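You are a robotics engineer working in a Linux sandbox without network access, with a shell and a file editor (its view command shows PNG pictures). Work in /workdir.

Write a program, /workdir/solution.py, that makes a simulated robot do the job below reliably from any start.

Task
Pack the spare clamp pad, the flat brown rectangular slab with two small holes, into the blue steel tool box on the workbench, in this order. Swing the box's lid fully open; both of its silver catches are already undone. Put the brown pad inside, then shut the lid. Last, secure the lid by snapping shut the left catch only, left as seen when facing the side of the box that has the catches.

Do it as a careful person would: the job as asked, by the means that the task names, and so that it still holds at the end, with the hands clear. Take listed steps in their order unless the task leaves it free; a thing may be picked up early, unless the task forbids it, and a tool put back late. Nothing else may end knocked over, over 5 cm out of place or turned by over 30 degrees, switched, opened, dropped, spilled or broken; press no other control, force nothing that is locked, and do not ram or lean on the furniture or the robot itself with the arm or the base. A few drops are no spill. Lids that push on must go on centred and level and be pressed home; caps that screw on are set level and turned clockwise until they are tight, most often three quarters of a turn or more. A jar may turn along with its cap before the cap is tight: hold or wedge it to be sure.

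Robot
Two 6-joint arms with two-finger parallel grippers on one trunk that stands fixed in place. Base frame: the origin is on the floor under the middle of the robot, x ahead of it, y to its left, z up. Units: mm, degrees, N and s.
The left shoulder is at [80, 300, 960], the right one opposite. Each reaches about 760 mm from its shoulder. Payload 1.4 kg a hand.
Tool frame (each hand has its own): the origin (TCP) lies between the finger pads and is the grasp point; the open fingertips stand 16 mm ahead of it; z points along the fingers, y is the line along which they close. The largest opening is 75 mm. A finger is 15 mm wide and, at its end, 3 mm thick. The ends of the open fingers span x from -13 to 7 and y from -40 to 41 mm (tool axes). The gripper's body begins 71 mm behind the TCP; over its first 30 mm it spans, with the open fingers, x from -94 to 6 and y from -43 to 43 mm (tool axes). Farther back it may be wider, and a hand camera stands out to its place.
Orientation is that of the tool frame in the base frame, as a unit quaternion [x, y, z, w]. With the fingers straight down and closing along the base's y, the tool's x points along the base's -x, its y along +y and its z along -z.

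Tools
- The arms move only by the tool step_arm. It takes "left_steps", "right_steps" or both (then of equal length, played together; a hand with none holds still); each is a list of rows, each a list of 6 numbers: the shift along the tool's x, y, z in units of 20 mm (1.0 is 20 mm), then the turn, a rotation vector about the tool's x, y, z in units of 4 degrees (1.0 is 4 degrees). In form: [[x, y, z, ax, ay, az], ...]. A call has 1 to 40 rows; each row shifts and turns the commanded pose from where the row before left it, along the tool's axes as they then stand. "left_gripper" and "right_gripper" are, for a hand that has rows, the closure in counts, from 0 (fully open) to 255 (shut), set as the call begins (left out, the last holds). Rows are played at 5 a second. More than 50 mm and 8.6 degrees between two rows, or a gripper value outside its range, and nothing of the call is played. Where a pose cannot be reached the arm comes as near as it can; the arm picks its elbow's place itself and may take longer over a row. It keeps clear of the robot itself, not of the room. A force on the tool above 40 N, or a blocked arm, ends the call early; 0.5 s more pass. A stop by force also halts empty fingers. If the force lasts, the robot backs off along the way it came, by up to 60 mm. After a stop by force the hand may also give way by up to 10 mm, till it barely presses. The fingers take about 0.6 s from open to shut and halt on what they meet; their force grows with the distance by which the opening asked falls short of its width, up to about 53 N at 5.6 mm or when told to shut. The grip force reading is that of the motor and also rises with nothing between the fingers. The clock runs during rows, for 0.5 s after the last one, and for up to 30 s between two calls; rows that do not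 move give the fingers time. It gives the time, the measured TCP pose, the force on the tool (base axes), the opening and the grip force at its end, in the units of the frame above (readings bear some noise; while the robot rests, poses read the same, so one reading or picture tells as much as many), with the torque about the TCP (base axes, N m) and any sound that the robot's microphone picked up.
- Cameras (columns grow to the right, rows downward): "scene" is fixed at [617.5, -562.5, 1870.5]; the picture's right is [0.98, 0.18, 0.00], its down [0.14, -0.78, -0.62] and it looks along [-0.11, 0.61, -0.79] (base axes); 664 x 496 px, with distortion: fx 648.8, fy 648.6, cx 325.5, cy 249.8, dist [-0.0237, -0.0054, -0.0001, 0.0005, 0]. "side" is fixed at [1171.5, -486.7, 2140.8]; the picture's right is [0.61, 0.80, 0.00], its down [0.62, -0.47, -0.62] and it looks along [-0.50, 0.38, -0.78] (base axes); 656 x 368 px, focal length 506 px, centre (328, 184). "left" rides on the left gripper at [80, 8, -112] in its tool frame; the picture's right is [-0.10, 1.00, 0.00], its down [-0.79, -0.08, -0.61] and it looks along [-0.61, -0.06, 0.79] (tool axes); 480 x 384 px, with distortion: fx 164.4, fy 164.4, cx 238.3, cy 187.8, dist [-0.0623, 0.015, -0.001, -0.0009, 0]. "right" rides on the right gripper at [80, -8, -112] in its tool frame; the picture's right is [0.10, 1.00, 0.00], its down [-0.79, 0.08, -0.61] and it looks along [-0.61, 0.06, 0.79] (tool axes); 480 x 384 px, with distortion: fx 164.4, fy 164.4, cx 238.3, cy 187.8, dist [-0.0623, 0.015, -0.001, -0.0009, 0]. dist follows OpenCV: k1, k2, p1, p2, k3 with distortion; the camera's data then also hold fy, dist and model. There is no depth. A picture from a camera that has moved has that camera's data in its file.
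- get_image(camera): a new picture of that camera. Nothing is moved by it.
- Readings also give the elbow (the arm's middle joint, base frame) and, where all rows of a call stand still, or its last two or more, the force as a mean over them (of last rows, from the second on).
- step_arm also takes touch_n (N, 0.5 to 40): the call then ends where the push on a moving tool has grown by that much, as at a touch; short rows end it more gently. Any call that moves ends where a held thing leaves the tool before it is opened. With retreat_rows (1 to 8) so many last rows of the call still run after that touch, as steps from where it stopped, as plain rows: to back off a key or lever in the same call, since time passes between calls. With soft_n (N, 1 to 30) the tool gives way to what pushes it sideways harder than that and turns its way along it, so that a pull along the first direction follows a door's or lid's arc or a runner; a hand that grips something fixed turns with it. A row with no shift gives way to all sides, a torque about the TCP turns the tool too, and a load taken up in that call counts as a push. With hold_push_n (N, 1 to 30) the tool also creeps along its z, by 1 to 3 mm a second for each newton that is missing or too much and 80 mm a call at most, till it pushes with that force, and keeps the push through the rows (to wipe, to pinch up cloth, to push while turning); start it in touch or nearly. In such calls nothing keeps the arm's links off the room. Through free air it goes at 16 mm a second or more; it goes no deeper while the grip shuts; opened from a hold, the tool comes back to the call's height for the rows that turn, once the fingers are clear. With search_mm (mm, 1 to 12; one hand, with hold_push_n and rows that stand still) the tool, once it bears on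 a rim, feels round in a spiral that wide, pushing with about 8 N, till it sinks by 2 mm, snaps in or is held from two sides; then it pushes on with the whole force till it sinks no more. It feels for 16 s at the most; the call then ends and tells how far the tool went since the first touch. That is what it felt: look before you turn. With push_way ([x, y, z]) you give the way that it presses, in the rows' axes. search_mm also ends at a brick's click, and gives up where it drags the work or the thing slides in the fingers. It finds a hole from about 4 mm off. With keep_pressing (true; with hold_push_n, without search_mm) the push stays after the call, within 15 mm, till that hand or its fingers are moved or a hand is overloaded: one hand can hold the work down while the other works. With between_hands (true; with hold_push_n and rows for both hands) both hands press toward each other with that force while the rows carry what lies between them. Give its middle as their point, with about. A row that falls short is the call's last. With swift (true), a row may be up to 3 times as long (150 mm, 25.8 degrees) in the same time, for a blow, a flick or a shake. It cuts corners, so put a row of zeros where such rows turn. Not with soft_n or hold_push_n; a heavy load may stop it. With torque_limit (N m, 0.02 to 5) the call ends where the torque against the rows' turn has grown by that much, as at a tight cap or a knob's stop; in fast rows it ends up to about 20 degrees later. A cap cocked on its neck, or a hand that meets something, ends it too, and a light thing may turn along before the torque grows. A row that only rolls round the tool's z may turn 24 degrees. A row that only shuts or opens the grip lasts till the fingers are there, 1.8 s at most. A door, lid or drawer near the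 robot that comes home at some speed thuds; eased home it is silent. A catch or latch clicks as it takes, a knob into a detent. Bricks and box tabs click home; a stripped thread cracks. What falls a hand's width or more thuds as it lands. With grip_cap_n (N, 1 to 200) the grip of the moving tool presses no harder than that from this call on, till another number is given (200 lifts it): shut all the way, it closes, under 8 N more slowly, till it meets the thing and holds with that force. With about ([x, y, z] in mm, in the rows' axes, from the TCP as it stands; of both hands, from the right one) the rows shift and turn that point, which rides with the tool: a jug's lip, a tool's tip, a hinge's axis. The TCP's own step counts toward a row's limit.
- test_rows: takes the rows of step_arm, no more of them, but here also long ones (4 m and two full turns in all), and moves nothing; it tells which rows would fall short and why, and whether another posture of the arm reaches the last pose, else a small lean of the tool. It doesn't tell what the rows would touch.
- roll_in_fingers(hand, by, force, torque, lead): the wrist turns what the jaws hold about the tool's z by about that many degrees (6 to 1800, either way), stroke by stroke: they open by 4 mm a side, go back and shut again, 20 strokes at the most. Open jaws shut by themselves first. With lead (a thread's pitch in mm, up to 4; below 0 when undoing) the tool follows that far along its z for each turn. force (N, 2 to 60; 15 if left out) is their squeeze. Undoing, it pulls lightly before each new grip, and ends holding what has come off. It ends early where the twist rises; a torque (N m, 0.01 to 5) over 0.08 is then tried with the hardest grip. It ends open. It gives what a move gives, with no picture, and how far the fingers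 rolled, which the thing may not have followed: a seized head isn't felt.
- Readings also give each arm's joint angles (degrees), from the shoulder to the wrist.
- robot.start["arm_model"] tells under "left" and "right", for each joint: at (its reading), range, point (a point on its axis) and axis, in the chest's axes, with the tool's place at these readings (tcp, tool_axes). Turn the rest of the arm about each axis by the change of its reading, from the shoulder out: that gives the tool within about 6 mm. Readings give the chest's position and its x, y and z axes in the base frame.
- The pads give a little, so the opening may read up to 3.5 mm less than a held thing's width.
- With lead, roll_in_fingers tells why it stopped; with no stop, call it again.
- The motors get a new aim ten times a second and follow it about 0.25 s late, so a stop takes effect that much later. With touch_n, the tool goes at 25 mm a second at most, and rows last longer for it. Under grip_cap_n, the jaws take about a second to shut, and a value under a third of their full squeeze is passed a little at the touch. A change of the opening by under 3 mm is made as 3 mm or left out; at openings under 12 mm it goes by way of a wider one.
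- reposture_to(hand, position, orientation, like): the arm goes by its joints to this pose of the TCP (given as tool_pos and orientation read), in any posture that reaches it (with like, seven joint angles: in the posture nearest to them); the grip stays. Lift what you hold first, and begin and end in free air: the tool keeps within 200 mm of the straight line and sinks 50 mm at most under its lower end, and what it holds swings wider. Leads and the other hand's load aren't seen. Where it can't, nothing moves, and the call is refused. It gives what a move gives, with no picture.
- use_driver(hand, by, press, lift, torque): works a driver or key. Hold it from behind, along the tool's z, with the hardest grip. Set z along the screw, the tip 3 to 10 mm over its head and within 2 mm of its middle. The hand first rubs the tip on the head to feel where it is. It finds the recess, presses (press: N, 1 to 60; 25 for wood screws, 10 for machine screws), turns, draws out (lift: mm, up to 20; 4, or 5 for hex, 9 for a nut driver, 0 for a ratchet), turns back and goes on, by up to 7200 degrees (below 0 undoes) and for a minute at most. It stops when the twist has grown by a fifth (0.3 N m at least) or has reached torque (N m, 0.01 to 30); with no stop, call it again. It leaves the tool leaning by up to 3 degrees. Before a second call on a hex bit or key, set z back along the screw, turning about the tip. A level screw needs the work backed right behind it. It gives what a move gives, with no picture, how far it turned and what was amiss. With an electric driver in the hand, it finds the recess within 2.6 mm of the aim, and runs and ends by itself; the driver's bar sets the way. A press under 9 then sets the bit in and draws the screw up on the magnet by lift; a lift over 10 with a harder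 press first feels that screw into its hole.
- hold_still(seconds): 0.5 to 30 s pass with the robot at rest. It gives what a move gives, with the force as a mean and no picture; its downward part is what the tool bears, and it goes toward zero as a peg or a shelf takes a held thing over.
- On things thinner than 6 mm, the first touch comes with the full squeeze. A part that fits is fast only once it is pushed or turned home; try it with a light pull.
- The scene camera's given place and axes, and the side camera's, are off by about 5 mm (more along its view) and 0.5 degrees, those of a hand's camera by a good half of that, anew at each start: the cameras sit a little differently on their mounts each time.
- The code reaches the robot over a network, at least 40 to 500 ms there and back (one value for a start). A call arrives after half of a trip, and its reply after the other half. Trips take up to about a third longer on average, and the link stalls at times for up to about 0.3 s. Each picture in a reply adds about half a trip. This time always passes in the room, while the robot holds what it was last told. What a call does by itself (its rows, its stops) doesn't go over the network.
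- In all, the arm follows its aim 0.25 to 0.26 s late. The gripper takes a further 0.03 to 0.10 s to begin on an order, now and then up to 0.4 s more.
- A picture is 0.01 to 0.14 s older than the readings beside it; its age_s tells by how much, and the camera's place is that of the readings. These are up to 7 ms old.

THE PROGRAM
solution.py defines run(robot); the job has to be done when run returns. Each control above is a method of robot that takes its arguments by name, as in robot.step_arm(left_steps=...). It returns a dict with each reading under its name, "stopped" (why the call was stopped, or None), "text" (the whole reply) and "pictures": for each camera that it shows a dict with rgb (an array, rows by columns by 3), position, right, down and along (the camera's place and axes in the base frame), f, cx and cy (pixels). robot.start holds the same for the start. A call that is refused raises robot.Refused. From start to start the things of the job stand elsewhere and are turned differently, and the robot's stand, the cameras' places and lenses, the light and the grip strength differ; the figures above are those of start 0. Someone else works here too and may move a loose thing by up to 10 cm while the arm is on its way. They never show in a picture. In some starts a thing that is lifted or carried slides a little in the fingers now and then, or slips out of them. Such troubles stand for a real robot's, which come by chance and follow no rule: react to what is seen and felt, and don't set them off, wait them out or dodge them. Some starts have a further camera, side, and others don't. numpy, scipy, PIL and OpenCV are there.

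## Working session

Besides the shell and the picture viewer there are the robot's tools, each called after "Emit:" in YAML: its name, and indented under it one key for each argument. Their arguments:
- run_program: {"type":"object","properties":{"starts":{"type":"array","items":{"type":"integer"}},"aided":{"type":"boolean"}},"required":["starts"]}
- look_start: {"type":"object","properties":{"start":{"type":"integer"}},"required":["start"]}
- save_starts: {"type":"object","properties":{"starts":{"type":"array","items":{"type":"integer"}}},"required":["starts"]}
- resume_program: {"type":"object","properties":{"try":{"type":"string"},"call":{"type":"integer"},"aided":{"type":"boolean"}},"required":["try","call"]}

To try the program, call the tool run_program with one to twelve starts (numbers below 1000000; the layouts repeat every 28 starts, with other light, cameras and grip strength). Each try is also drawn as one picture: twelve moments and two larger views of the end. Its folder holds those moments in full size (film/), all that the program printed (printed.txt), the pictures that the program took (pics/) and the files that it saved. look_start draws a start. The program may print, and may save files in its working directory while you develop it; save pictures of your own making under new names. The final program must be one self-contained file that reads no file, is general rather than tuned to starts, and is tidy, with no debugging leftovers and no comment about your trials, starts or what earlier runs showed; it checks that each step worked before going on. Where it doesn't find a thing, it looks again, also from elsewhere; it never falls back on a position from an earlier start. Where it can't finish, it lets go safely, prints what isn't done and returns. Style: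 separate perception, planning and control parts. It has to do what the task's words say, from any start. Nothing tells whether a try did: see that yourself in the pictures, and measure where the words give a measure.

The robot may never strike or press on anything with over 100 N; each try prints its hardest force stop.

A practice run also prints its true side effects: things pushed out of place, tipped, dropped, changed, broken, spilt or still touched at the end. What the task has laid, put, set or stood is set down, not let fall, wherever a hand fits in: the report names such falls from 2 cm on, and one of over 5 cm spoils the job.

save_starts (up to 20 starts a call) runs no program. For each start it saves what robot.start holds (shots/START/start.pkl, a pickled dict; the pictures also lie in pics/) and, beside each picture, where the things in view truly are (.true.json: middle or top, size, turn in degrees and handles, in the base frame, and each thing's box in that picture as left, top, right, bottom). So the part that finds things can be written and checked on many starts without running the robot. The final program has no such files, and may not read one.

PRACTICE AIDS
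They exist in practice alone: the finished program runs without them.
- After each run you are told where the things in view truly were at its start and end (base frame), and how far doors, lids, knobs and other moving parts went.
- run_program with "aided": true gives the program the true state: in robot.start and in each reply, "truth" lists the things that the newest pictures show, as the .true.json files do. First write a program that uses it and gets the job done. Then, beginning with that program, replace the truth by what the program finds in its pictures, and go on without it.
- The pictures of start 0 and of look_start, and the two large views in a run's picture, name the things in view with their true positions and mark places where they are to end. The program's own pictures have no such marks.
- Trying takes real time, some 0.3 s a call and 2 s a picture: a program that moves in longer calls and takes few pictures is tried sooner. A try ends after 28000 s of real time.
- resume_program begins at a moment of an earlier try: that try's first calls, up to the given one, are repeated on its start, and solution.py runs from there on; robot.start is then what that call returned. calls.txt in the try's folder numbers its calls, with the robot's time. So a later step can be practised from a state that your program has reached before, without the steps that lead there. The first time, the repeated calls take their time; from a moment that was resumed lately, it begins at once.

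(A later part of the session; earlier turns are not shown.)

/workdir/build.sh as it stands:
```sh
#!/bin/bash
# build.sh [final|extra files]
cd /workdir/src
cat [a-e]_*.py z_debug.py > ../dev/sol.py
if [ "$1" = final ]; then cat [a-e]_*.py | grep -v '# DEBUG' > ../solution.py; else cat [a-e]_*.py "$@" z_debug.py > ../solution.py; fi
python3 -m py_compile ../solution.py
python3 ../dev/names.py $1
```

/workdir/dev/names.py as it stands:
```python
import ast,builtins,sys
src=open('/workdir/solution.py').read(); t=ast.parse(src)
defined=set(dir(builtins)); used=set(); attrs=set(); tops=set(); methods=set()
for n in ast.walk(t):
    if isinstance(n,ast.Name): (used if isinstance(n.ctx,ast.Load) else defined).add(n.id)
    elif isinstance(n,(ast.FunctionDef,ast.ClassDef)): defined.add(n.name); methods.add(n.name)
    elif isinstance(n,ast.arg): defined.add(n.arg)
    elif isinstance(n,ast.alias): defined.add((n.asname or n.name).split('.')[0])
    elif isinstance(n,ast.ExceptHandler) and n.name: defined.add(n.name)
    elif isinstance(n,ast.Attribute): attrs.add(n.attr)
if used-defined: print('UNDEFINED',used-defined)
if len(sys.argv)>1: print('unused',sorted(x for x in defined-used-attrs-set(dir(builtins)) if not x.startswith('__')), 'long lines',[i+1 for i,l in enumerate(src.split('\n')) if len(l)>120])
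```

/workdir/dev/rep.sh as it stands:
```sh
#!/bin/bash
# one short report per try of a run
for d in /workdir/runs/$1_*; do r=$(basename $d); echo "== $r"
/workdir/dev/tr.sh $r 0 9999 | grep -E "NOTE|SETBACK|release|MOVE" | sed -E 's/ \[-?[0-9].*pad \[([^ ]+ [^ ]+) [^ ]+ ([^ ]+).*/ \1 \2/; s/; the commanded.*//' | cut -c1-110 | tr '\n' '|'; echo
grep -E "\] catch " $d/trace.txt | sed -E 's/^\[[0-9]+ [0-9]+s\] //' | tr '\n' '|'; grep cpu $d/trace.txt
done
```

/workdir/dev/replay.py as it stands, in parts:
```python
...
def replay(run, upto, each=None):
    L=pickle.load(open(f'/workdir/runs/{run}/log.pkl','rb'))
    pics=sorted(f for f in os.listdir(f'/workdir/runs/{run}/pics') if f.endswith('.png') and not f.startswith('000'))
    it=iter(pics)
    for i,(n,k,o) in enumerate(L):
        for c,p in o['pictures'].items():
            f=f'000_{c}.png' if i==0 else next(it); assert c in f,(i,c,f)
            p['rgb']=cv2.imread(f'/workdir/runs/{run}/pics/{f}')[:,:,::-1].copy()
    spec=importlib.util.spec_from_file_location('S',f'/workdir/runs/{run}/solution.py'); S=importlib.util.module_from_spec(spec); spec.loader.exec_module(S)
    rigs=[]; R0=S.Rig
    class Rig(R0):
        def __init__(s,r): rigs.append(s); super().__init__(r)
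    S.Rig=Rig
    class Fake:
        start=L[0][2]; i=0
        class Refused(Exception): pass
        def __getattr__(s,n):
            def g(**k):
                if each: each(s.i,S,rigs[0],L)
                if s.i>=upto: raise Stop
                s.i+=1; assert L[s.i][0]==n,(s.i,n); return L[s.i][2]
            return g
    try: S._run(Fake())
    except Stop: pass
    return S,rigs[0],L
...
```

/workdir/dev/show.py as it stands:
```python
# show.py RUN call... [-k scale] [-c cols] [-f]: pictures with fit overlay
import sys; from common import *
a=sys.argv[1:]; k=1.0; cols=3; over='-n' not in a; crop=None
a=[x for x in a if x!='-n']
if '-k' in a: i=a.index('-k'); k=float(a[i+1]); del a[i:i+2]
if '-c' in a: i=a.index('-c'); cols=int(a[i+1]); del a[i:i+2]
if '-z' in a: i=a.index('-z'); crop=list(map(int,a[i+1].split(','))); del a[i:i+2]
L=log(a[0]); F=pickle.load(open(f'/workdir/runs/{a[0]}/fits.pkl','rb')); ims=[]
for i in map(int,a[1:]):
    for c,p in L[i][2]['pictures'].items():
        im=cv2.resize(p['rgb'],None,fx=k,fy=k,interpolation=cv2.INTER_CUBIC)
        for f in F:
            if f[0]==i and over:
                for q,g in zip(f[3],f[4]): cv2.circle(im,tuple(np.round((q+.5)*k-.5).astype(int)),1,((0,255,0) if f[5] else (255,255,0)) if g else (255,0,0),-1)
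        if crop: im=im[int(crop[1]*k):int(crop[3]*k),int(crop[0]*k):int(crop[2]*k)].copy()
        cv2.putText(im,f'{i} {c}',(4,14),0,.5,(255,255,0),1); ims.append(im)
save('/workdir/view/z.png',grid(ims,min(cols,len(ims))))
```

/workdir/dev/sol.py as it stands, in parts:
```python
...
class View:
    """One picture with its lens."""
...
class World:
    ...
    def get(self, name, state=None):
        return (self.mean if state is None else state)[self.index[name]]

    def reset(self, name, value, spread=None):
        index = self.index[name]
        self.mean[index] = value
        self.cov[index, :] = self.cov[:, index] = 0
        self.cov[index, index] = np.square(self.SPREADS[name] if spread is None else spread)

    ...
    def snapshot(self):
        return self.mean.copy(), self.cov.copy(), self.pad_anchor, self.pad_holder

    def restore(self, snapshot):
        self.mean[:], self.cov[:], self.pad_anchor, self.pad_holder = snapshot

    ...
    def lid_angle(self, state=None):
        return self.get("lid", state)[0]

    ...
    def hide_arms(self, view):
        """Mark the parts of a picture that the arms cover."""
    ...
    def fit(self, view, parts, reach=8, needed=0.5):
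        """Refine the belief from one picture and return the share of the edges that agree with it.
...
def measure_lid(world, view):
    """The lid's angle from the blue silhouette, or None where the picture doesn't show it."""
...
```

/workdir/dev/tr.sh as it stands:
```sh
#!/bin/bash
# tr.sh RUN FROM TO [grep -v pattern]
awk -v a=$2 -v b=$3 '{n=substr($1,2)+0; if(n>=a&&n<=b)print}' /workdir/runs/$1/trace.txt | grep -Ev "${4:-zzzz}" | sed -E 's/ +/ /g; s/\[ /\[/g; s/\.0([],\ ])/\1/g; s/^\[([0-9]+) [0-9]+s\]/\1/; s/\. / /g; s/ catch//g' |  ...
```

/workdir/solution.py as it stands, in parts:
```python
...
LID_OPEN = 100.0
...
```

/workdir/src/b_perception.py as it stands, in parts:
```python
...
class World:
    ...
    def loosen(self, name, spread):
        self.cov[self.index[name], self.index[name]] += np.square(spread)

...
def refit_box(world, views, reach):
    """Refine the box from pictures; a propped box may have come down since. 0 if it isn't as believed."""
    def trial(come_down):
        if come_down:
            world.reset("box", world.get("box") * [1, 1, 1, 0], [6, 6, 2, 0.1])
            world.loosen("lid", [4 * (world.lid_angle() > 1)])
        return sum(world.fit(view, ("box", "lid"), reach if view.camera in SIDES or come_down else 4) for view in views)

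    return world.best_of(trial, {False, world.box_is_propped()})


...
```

Emit:
run_program:
  starts: [364004,392001,420025,448026,476004]

```text
start 364004: the program ran to its end; ended at 271 s after 125 calls; force stops 0; side effects: none; picture: runs/026_start364004/film.png
truly, at the start (base frame, mm): tool box lid middle [604.0, 301.0, 1060.0], turned to -0.0 degrees (shut 0.0, open 100.0); spare clamp pad middle [530.0, 130.0, 909.0], turned -128.0 degrees; tool box middle [604.0, 297.0, 971.0], turned 0.0 degrees; tool box left catch middle [463.0, 193.0, 1002.0], turned to 80.0 degrees (shut 0.0, open 80.0); washer middle [490.0, -180.0, 901.0], turned -90.0 degrees; washer middle [490.0, -145.0, 901.0], turned -90.0 degrees; washer middle [490.0, -110.0, 901.0], turned -90.0 degrees; washer middle [525.0, -145.0, 901.0], turned -90.0 degrees; washer middle [525.0, -110.0, 901.0], turned -90.0 degrees; measuring jug middle [650.0, -270.0, 972.0], turned 110.0 degrees; bolt middle [670.0, -110.0, 909.0], turned -98.0 degrees; right workbench drawer middle [598.0, 1.0, 778.0], slid to 0.0 (shut 0.0, open 415.0); bolt middle [702.0, -110.0, 909.0], turned -92.0 degrees; marker pen middle [620.0, 650.0, 909.0], turned -82.0 degrees
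truly, at the end (base frame, mm): tool box lid middle [607.0, 298.0, 1051.0], turned to -0.0 degrees (shut 0.0, open 100.0); spare clamp pad middle [667.0, 301.0, 912.0], turned -173.0 degrees; tool box middle [607.0, 302.0, 962.0], turned 0.0 degrees; tool box left catch middle [488.0, 194.0, 1019.0], turned to 0.0 degrees (shut 0.0, open 80.0); washer middle [490.0, -180.0, 901.0], turned -90.0 degrees; washer middle [490.0, -145.0, 901.0], turned -90.0 degrees; measuring jug middle [650.0, -270.0, 972.0], turned 110.0 degrees; washer middle [525.0, -145.0, 901.0], turned -90.0 degrees; washer middle [490.0, -110.0, 901.0], turned -90.0 degrees; washer middle [525.0, -110.0, 901.0], turned -90.0 degrees; marker pen middle [620.0, 650.0, 909.0], turned -82.0 degrees
truly, parts that move: tool box lid turns from 0 (shut) to 100 (open) degrees: -0 at the start, -0 to 100 on the way, -0 at the end; tool box left catch turns from 0 (shut) to 80 (open) degrees: 80 at the start, -0 to 80 on the way, 0 at the end; right workbench drawer slides from 0 (shut) to 415 (open) mm: 0 at the start, 0 to 0 on the way, 0 at the end; left workbench drawer slides from 0 (shut) to 415 (open) mm: 0 at the start, 0 to 0 on the way, 0 at the end; tool box right catch turns from 0 (shut) to 80 (open) degrees: 79.9 at the start, 79.9 to 80 on the way, 80 at the end
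Done.

start 392001: the program ran to its end; ended at 340 s after 136 calls; force stops 0; side effects: none; picture: runs/026_start392001/film.png
truly, at the start (base frame, mm): tool box lid middle [655.0, 238.0, 1051.0], turned to -0.0 degrees (shut 0.0, open 100.0); spare clamp pad middle [559.0, 79.0, 909.0], turned 152.0 degrees; tool box middle [655.0, 241.0, 962.0], turned 0.0 degrees; tool box left catch middle [514.0, 135.0, 984.0], turned to 80.0 degrees (shut 0.0, open 80.0); washer middle [540.0, -230.0, 901.0], turned -90.0 degrees; washer middle [540.0, -195.0, 901.0], turned -90.0 degrees; washer middle [540.0, -160.0, 901.0], turned -90.0 degrees; washer middle [575.0, -195.0, 901.0], turned -90.0 degrees; washer middle [575.0, -160.0, 901.0], turned -90.0 degrees; measuring jug middle [700.0, -320.0, 972.0], turned 110.0 degrees; bolt middle [720.0, -160.0, 909.0], turned -98.0 degrees; right workbench drawer middle [648.0, -49.0, 778.0], slid to 0.0 (shut 0.0, open 415.0); bolt middle [752.0, -160.0, 909.0], turned -92.0 degrees; bolt middle [784.0, -160.0, 909.0], turned -86.0 degrees; bolt middle [816.0, -160.0, 909.0], turned -80.0 degrees
truly, at the end (base frame, mm): tool box lid middle [656.0, 239.0, 1051.0], turned to -0.0 degrees (shut 0.0, open 100.0); spare clamp pad middle [663.0, 244.0, 912.0], turned 170.0 degrees; tool box middle [656.0, 243.0, 962.0], turned 0.0 degrees; tool box left catch middle [536.0, 136.0, 1019.0], turned to -0.0 degrees (shut 0.0, open 80.0); washer middle [540.0, -230.0, 901.0], turned -90.0 degrees; washer middle [540.0, -195.0, 901.0], turned -90.0 degrees; washer middle [575.0, -195.0, 901.0], turned -90.0 degrees; washer middle [540.0, -160.0, 901.0], turned -90.0 degrees; washer middle [575.0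, -160.0, 901.0], turned -90.0 degrees; measuring jug middle [700.0, -320.0, 972.0], turned 110.0 degrees; marker pen middle [670.0, 600.0, 909.0], turned -82.0 degrees
truly, parts that move: tool box lid turns from 0 (shut) to 100 (open) degrees: -0 at the start, -0 to 100 on the way, -0 at the end; tool box left catch turns from 0 (shut) to 80 (open) degrees: 80 at the start, -0 to 80 on the way, -0 at the end; right workbench drawer slides from 0 (shut) to 415 (open) mm: 0 at the start, 0 to 0 on the way, 0 at the end; tool box right catch turns from 0 (shut) to 80 (open) degrees: 80 at the start, 80 to 80 on the way, 80 at the end
Done.

start 420025: the program ran to its end; ended at 337 s after 143 calls; force stops 0; side effects: none; picture: runs/026_start420025/film.png
truly, at the start (base frame, mm): tool box lid middle [705.0, 88.0, 1051.0], turned to -0.0 degrees (shut 0.0, open 100.0); spare clamp pad middle [656.0, -113.0, 909.0], turned 23.0 degrees; tool box middle [705.0, 91.0, 962.0], turned 0.0 degrees; tool box left catch middle [564.0, -15.0, 984.0], turned to 80.0 degrees (shut 0.0, open 80.0); washer middle [590.0, -310.0, 901.0], turned -90.0 degrees; washer middle [590.0, -345.0, 901.0], turned -90.0 degrees; washer middle [590.0, -380.0, 901.0], turned -90.0 degrees; washer middle [625.0, -310.0, 901.0], turned -90.0 degrees; washer middle [625.0, -345.0, 901.0], turned -90.0 degrees; right workbench drawer middle [698.0, -199.0, 778.0], slid to 0.0 (shut 0.0, open 415.0); left workbench drawer middle [698.0, 459.0, 778.0], slid to 0.0 (shut 0.0, open 415.0); marker pen middle [720.0, 450.0, 909.0], turned -82.0 degrees; bolt middle [770.0, -310.0, 909.0], turned -98.0 degrees; bolt middle [802.0, -310.0, 909.0], turned -92.0 degrees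; measuring jug middle [750.0, -470.0, 972.0], turned 110.0 degrees; sponge middle [830.0, 330.0, 916.0]
truly, at the end (base frame, mm): tool box lid middle [705.0, 88.0, 1051.0], turned to -0.0 degrees (shut 0.0, open 100.0); spare clamp pad middle [714.0, 76.0, 912.0], turned -21.0 degrees; tool box middle [705.0, 92.0, 962.0], turned 0.0 degrees; tool box left catch middle [585.0, -15.0, 1019.0], turned to 0.0 degrees (shut 0.0, open 80.0); washer middle [590.0, -380.0, 901.0], turned -90.0 degrees; washer middle [590.0, -345.0, 901.0], turned -90.0 degrees; washer middle [590.0, -310.0, 901.0], turned -90.0 degrees; washer middle [625.0, -345.0, 901.0], turned -90.0 degrees; washer middle [625.0, -310.0, 901.0], turned -90.0 degrees; marker pen middle [720.0, 450.0, 909.0], turned -82.0 degrees; parts scale tare button middle [624.0, 675.0, 919.0], slid to -0.0 (shut 0.0, open 2.0); measuring jug middle [750.0, -470.0, 972.0], turned 110.0 degrees
truly, parts that move: tool box lid turns from 0 (shut) to 100 (open) degrees: -0 at the start, -0 to 100 on the way, -0 at the end; tool box left catch turns from 0 (shut) to 80 (open) degrees: 80 at the start, -0 to 80 on the way, 0 at the end; right workbench drawer slides from 0 (shut) to 415 (open) mm: 0 at the start, 0 to 0 on the way, 0 at the end; left workbench drawer slides from 0 (shut) to 415 (open) mm: 0 at the start, 0 to 0 on the way, 0 at the end; parts scale tare button slides from 0 (shut) to 2 (open) mm: -0 at the start, -0 to -0 on the way, -0 at the end; tool box right catch turns from 0 (shut) to 80 (open) degrees: 80 at the start, 80 to 80 on the way, 80 at the end
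Done.

start 448026: the program ran to its end; ended at 285 s after 117 calls; force stops 0; side effects: none; picture: runs/026_start448026/film.png
truly, at the start (base frame, mm): tool box lid middle [655.0, -62.0, 1051.0], turned to -0.0 degrees (shut 0.0, open 100.0); spare clamp pad middle [608.0, -248.0, 909.0], turned -164.0 degrees; tool box middle [655.0, -59.0, 962.0], turned 0.0 degrees; tool box left catch middle [514.0, -165.0, 984.0], turned to 80.0 degrees (shut 0.0, open 80.0); washer middle [540.0, -460.0, 901.0], turned -90.0 degrees; washer middle [575.0, -460.0, 901.0], turned -90.0 degrees; washer middle [540.0, -495.0, 901.0], turned -90.0 degrees; washer middle [575.0, -495.0, 901.0], turned -90.0 degrees; left workbench drawer middle [648.0, 309.0, 778.0], slid to 0.0 (shut 0.0, open 415.0); washer middle [540.0, -530.0, 901.0], turned -90.0 degrees; marker pen middle [670.0, 300.0, 909.0], turned -82.0 degrees; right workbench drawer middle [648.0, -349.0, 778.0], slid to 0.0 (shut 0.0, open 415.0); parts scale tare button middle [574.0, 525.0, 919.0], slid to -0.0 (shut 0.0, open 2.0); bolt middle [720.0, -460.0, 909.0], turned -98.0 degrees; parts scale middle [660.0, 580.0, 909.0], turned -90.0 degrees; bolt middle [752.0, -460.0, 909.0], turned -92.0 degrees
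truly, at the end (base frame, mm): tool box lid middle [655.0, -62.0, 1051.0], turned to -0.0 degrees (shut 0.0, open 100.0); spare clamp pad middle [649.0, -54.0, 912.0], turned -163.0 degrees; tool box middle [655.0, -59.0, 962.0], turned 0.0 degrees; tool box left catch middle [535.0, -165.0, 1019.0], turned to 0.0 degrees (shut 0.0, open 80.0); washer middle [540.0, -460.0, 901.0], turned -90.0 degrees; washer middle [540.0, -495.0, 901.0], turned -90.0 degrees; washer middle [540.0, -530.0, 901.0], turned -90.0 degrees; washer middle [575.0, -460.0, 901.0], turned -90.0 degrees; parts scale tare button middle [574.0, 525.0, 919.0], slid to -0.0 (shut 0.0, open 2.0); washer middle [575.0, -495.0, 901.0], turned -90.0 degrees; marker pen middle [670.0, 300.0, 909.0], turned -82.0 degrees; parts scale middle [660.0, 580.0, 909.0], turned -90.0 degrees; bolt middle [720.0, -460.0, 909.0], turned -98.0 degrees; right workbench drawer middle [648.0, -349.0, 778.0], slid to 0.0 (shut 0.0, open 415.0)
truly, parts that move: tool box lid turns from 0 (shut) to 100 (open) degrees: -0 at the start, -0 to 100 on the way, -0 at the end; tool box left catch turns from 0 (shut) to 80 (open) degrees: 80 at the start, -0 to 80 on the way, 0 at the end; left workbench drawer slides from 0 (shut) to 415 (open) mm: 0 at the start, 0 to 0 on the way, 0 at the end; right workbench drawer slides from 0 (shut) to 415 (open) mm: 0 at the start, 0 to 0 on the way, 0 at the end; parts scale tare button slides from 0 (shut) to 2 (open) mm: -0 at the start, -0 to -0 on the way, -0 at the end; tool box right catch turns from 0 (shut) to 80 (open) degrees: 80 at the start, 80 to 80 on the way, 80 at the end
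Done.

start 476004: the program ran to its end; ended at 301 s after 125 calls; force stops 0; side effects: none; picture: runs/026_start476004/film.png
truly, at the start (base frame, mm): tool box lid middle [604.0, 301.0, 1060.0], turned to -0.0 degrees (shut 0.0, open 100.0); spare clamp pad middle [530.0, 130.0, 909.0], turned -128.0 degrees; tool box middle [604.0, 297.0, 971.0], turned 0.0 degrees; tool box left catch middle [463.0, 193.0, 1002.0], turned to 80.0 degrees (shut 0.0, open 80.0); washer middle [490.0, -180.0, 901.0], turned -90.0 degrees; washer middle [490.0, -145.0, 901.0], turned -90.0 degrees; washer middle [490.0, -110.0, 901.0], turned -90.0 degrees; washer middle [525.0, -145.0, 901.0], turned -90.0 degrees; washer middle [525.0, -110.0, 901.0], turned -90.0 degrees; measuring jug middle [650.0, -270.0, 972.0], turned 110.0 degrees; bolt middle [670.0, -110.0, 909.0], turned -98.0 degrees; right workbench drawer middle [598.0, 1.0, 778.0], slid to 0.0 (shut 0.0, open 415.0); bolt middle [702.0, -110.0, 909.0], turned -92.0 degrees; marker pen middle [620.0, 650.0, 909.0], turned -82.0 degrees
truly, at the end (base frame, mm): tool box lid middle [607.0, 301.0, 1051.0], turned to -0.0 degrees (shut 0.0, open 100.0); spare clamp pad middle [660.0, 309.0, 912.0], turned -171.0 degrees; tool box middle [607.0, 304.0, 962.0], turned 0.0 degrees; tool box left catch middle [486.0, 198.0, 1019.0], turned to 0.0 degrees (shut 0.0, open 80.0); washer middle [490.0, -180.0, 901.0], turned -90.0 degrees; washer middle [490.0, -145.0, 901.0], turned -90.0 degrees; measuring jug middle [650.0, -270.0, 972.0], turned 110.0 degrees; washer middle [525.0, -145.0, 901.0], turned -90.0 degrees; washer middle [490.0, -110.0, 901.0], turned -90.0 degrees; washer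 middle [525.0, -110.0, 901.0], turned -90.0 degrees; marker pen middle [620.0, 650.0, 909.0], turned -82.0 degrees
truly, parts that move: tool box lid turns from 0 (shut) to 100 (open) degrees: -0 at the start, -0 to 100 on the way, -0 at the end; tool box left catch turns from 0 (shut) to 80 (open) degrees: 80 at the start, -0 to 80 on the way, 0 at the end; right workbench drawer slides from 0 (shut) to 415 (open) mm: 0 at the start, 0 to 0 on the way, 0 at the end; left workbench drawer slides from 0 (shut) to 415 (open) mm: 0 at the start, 0 to 0 on the way, 0 at the end; tool box right catch turns from 0 (shut) to 80 (open) degrees: 79.9 at the start, 79.9 to 80 on the way, 80 at the end
Done.
```

```bash
cd /workdir && dev/rep.sh 026; dev/tr.sh 026_start476004 13 24 "lag|silver|TRUE|fit s" | cut -c1-100
```

```text
== 026_start364004
43 MOVE stow left 527.6 128.1 52|67 release 2.36 2.28|
catch right -2.00 0.41 4901|[125 271s] cpu 24.87
== 026_start392001
37 MOVE nudge right 555.9 78.4 152.1|53 MOVE stow left 624 50 164.9|73 release 0.65 0.29|
catch right 0.00 0.51 5079|[136 340s] cpu 27.25
== 026_start420025
41 MOVE relay right 653.1 -110.1 22.7|53 release 0.12 2.54|56 MOVE stow left 561.4 -139.1 -44.8|80 release 1.78 5.43|
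catch right 2.00 0.41 4842|[143 337s] cpu 26.96
== 026_start448026
37 MOVE stow right 603.5 -248.2 16.1|56 release 0.77 4.26|
catch right -2.00 0.78 6746|[117 285s] cpu 25.72
== 026_start476004
45 MOVE stow left 527.5 130.3 52|69 release -0.37 2.54|
catch right 2.00 0.42 4790|[125 300s] cpu 24.11
13 fit right box+lid 91/92/92 chi 4.47 ok box [599.8 290.8 -0.2 5.2] lid -0.00 bench 901.10
13 fit right box+lid 14/86/108 chi 0.03 REJECTED box [599.7 292.8 -0.4 -0 ] lid -0.00 bench 901.26
14 step right 5 [565.7 161.7 1042.2 -20 -6.7 -89.9] F [-4.3 -3.1 0.3] open 0.00
15 step right 6 [582.6 186.4 1039.1 -19.8 -6.7 -90 ] F [-5.2 -4.9 0.1] open 0.00
16 step right 4 [585.6 184.8 1039.7 -20.5 -6.7 -90.3] F [1 0.9 -0.9] open 0.00
17 step right 4 [584.4 185.7 1039.9 -20 -6.6 -90.2] F [2.3 2 0.6] open 0.00
18 step right 25 [579.7 219.8 1157.4 -21 -7.7 -88.4] F [-13.7 -16.2 -8.5] open 0.00
18 swing 29.50 strain [0.3 -1.3 -2 -4.1 -1.6 -0.7] 4.87
19 step right 8 [581.2 220.2 1153.5 -21.3 -7.3 -89 ] F [-1.9 -2.8 -0.6] open 0.00
20 step left 21 [365.6 276.9 1124.1 90.1 34.2 89.9] F [-0.9 1.6 -1.8] open 58.10
24 fit left box+lid 81/125/149 chi 8.94 ok box [603.6 284.8 0.1 5.2] lid 29.27 bench 900.51
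24 fit left box+lid 79/134/141 chi 10.67 REJECTED box [601.2 299.4 0.1 0 ] lid 29.21 bench 901.82
```

```bash
cd /workdir && dev/tr.sh 026_start476004 24 45 "lag|silver|TRUE|step|pad|stow" | cut -c1-100
```

```text
24 fit scene box+lid 88/115/158 chi 5.15 ok box [602.7 285.2 0.2 5.2] lid 29.28 bench 901.04
24 fit side box+lid 56/62/92 chi 0.95 ok box [602.5 284.5 0.1 5.2] lid 29.33 bench 901.04
24 fit left box+lid 81/125/149 chi 8.94 ok box [603.6 284.8 0.1 5.2] lid 29.27 bench 900.51
24 fit scene box+lid 107/115/161 chi 3.08 ok box [601.9 299.2 0.2 0 ] lid 28.98 bench 901.88
24 fit side box+lid 53/69/77 chi 0.35 ok box [601.9 299.5 0.2 0 ] lid 28.99 bench 902.07
24 fit left box+lid 79/134/141 chi 10.67 REJECTED box [601.2 299.4 0.1 0 ] lid 29.21 bench 901.82
30 swing 46.75 strain [-0.5 -1 -0.7 -2.6 1.8 0.3] 4.55
31 swing 64.25 strain [-0.2 -0.7 -0.2 -2.1 1.6 0.3] 2.54
32 swing 80.00 strain [-0.1 -0.3 -0 -0.3 1.1 0.1] 0.55
33 swing 93.25 strain [0.1 -0.2 0.3 0.2 0.1 0.1] 0.14
34 swing 97.25 strain [-0.1 -0.2 0.5 0.2 -0.2 0.3] 0.31
35 swing 97.00 strain [-0.7 0.2 0.5 0.5 2 -0.1] 2.34
36 swing 97.50 strain [-1.3 0.7 0.7 0.4 3.6 -0.1] 7.41
37 swing 100.75 strain [-1.2 0.7 0.5 1.6 4.3 -0.2] 9.33
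38 swing 102.00 strain [-1.3 0.9 0.7 1.9 4.1 -0.5] 8.82
44 fit scene box+lid 140/164/227 chi 2.23 ok box [603.6 286.1 -0 5.2] lid 98.12 bench 900.49
44 fit scene box+lid 179/187/227 chi 1.14 ok box [603.2 303.2 -0.2 -0 ] lid 100.10 bench 900.02
44 fit scene box+lid 140/165/227 chi 2.46 ok box [603.8 286.3 0 5.3] lid 98.07 bench 900.31
```

```bash
cd /workdir/dev && cat > t22.py <<'EOF'
from replay import *
import sys
run,call=sys.argv[1],int(sys.argv[2])
S,rig,L=replay(run,call-1); w=rig.world
views=[]
for i in range(call-2,call+1):
    c=L[i][1]['camera']; v=S.View(c,L[i][2]['pictures'][c],rig.gains[c]); w.hide_arms(v); views.append(v)
kept=w.snapshot(); print(w.get('box'),w.lid_angle())
for d in (-5,0,3,5,8,12):
    w.restore(kept); w.reset("box", w.get("box") * [1, 1, 1, 0], [6, 6, 2, 0.1]); m=S.measure_lid(w,views[-1]); w.reset('lid',w.lid_angle()+d,[4])
    print(d,m,[round(float(w.fit(v,('box','lid'),16)),2) for v in views],w.get('box'),round(w.lid_angle(),1))
EOF
python3 t22.py 026_start476004 24; python3 show.py 026_start476004 22 24 -k 0.8
```

```text
[599.8 290.8  -0.2   5.2] 28.75
-5 36.0 [0.74, 0.65, 0.0] [602.  299.8   0.3   0. ] 24.7
0 36.0 [0.8, 0.78, 0.9] [602.  299.2   0.2   0. ] 33.1
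3 36.0 [0.8, 0.78, 0.89] [602.  299.1   0.2   0. ] 33.1
5 36.0 [0.8, 0.78, 0.9] [602.1 299.1   0.2   0. ] 33.2
8 36.0 [0.8, 0.78, 0.9] [602.1 299.    0.2   0. ] 33.2
12 36.0 [0.51, 0.66, 0.0] [601.7 299.2   0.1   0. ] 37.9
```

View /workdir/view/z.png

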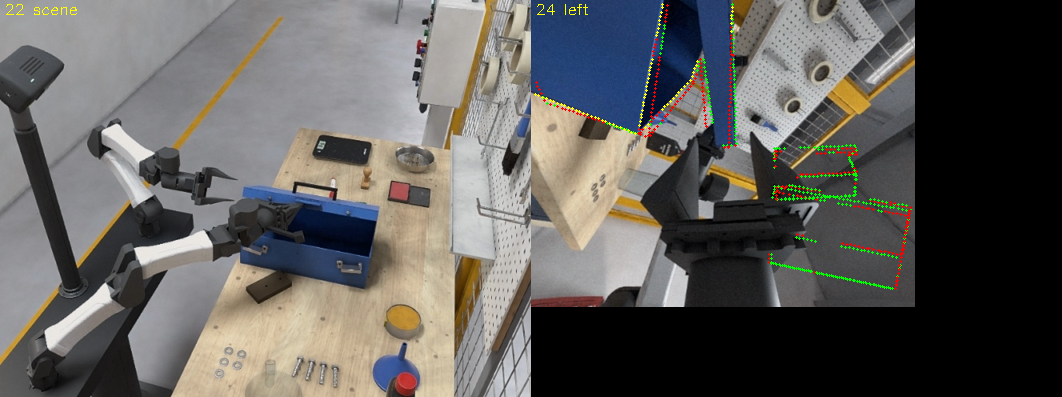

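```bash
cd /workdir && python3 - <<'EOF'
def sub(path, old, new, n=1):
    s = open(path).read()
    assert s.count(old) == n, (path, old, s.count(old))
    open(path, 'w').write(s.replace(old, new))
sub('src/b_perception.py', '''    """Refine the box from pictures; a propped box may have come down since. 0 if it isn't as believed."""
    def trial(come_down):
        if come_down:
            world.reset("box", world.get("box") * [1, 1, 1, 0], [6, 6, 2, 0.1])
            world.loosen("lid", [4 * (world.lid_angle() > 1)])
''', '''    """Refine the box from pictures. 0 if it isn't as believed.

    A propped box may have come down since, which opens a held lid by as much.
    """
    def trial(come_down):
        if come_down:
            if world.lid_angle() > 1:
                world.reset("lid", min(world.lid_angle() + world.get("box")[3], LID_OPEN), [4])
            world.reset("box", world.get("box") * [1, 1, 1, 0], [6, 6, 2, 0.1])
''')
EOF
./build.sh final; grep -c "trace\|DEBUG" solution.py; cp solution.py dev/final_b.py
```

```text
unused ['_', 'run'] long lines []
0
```

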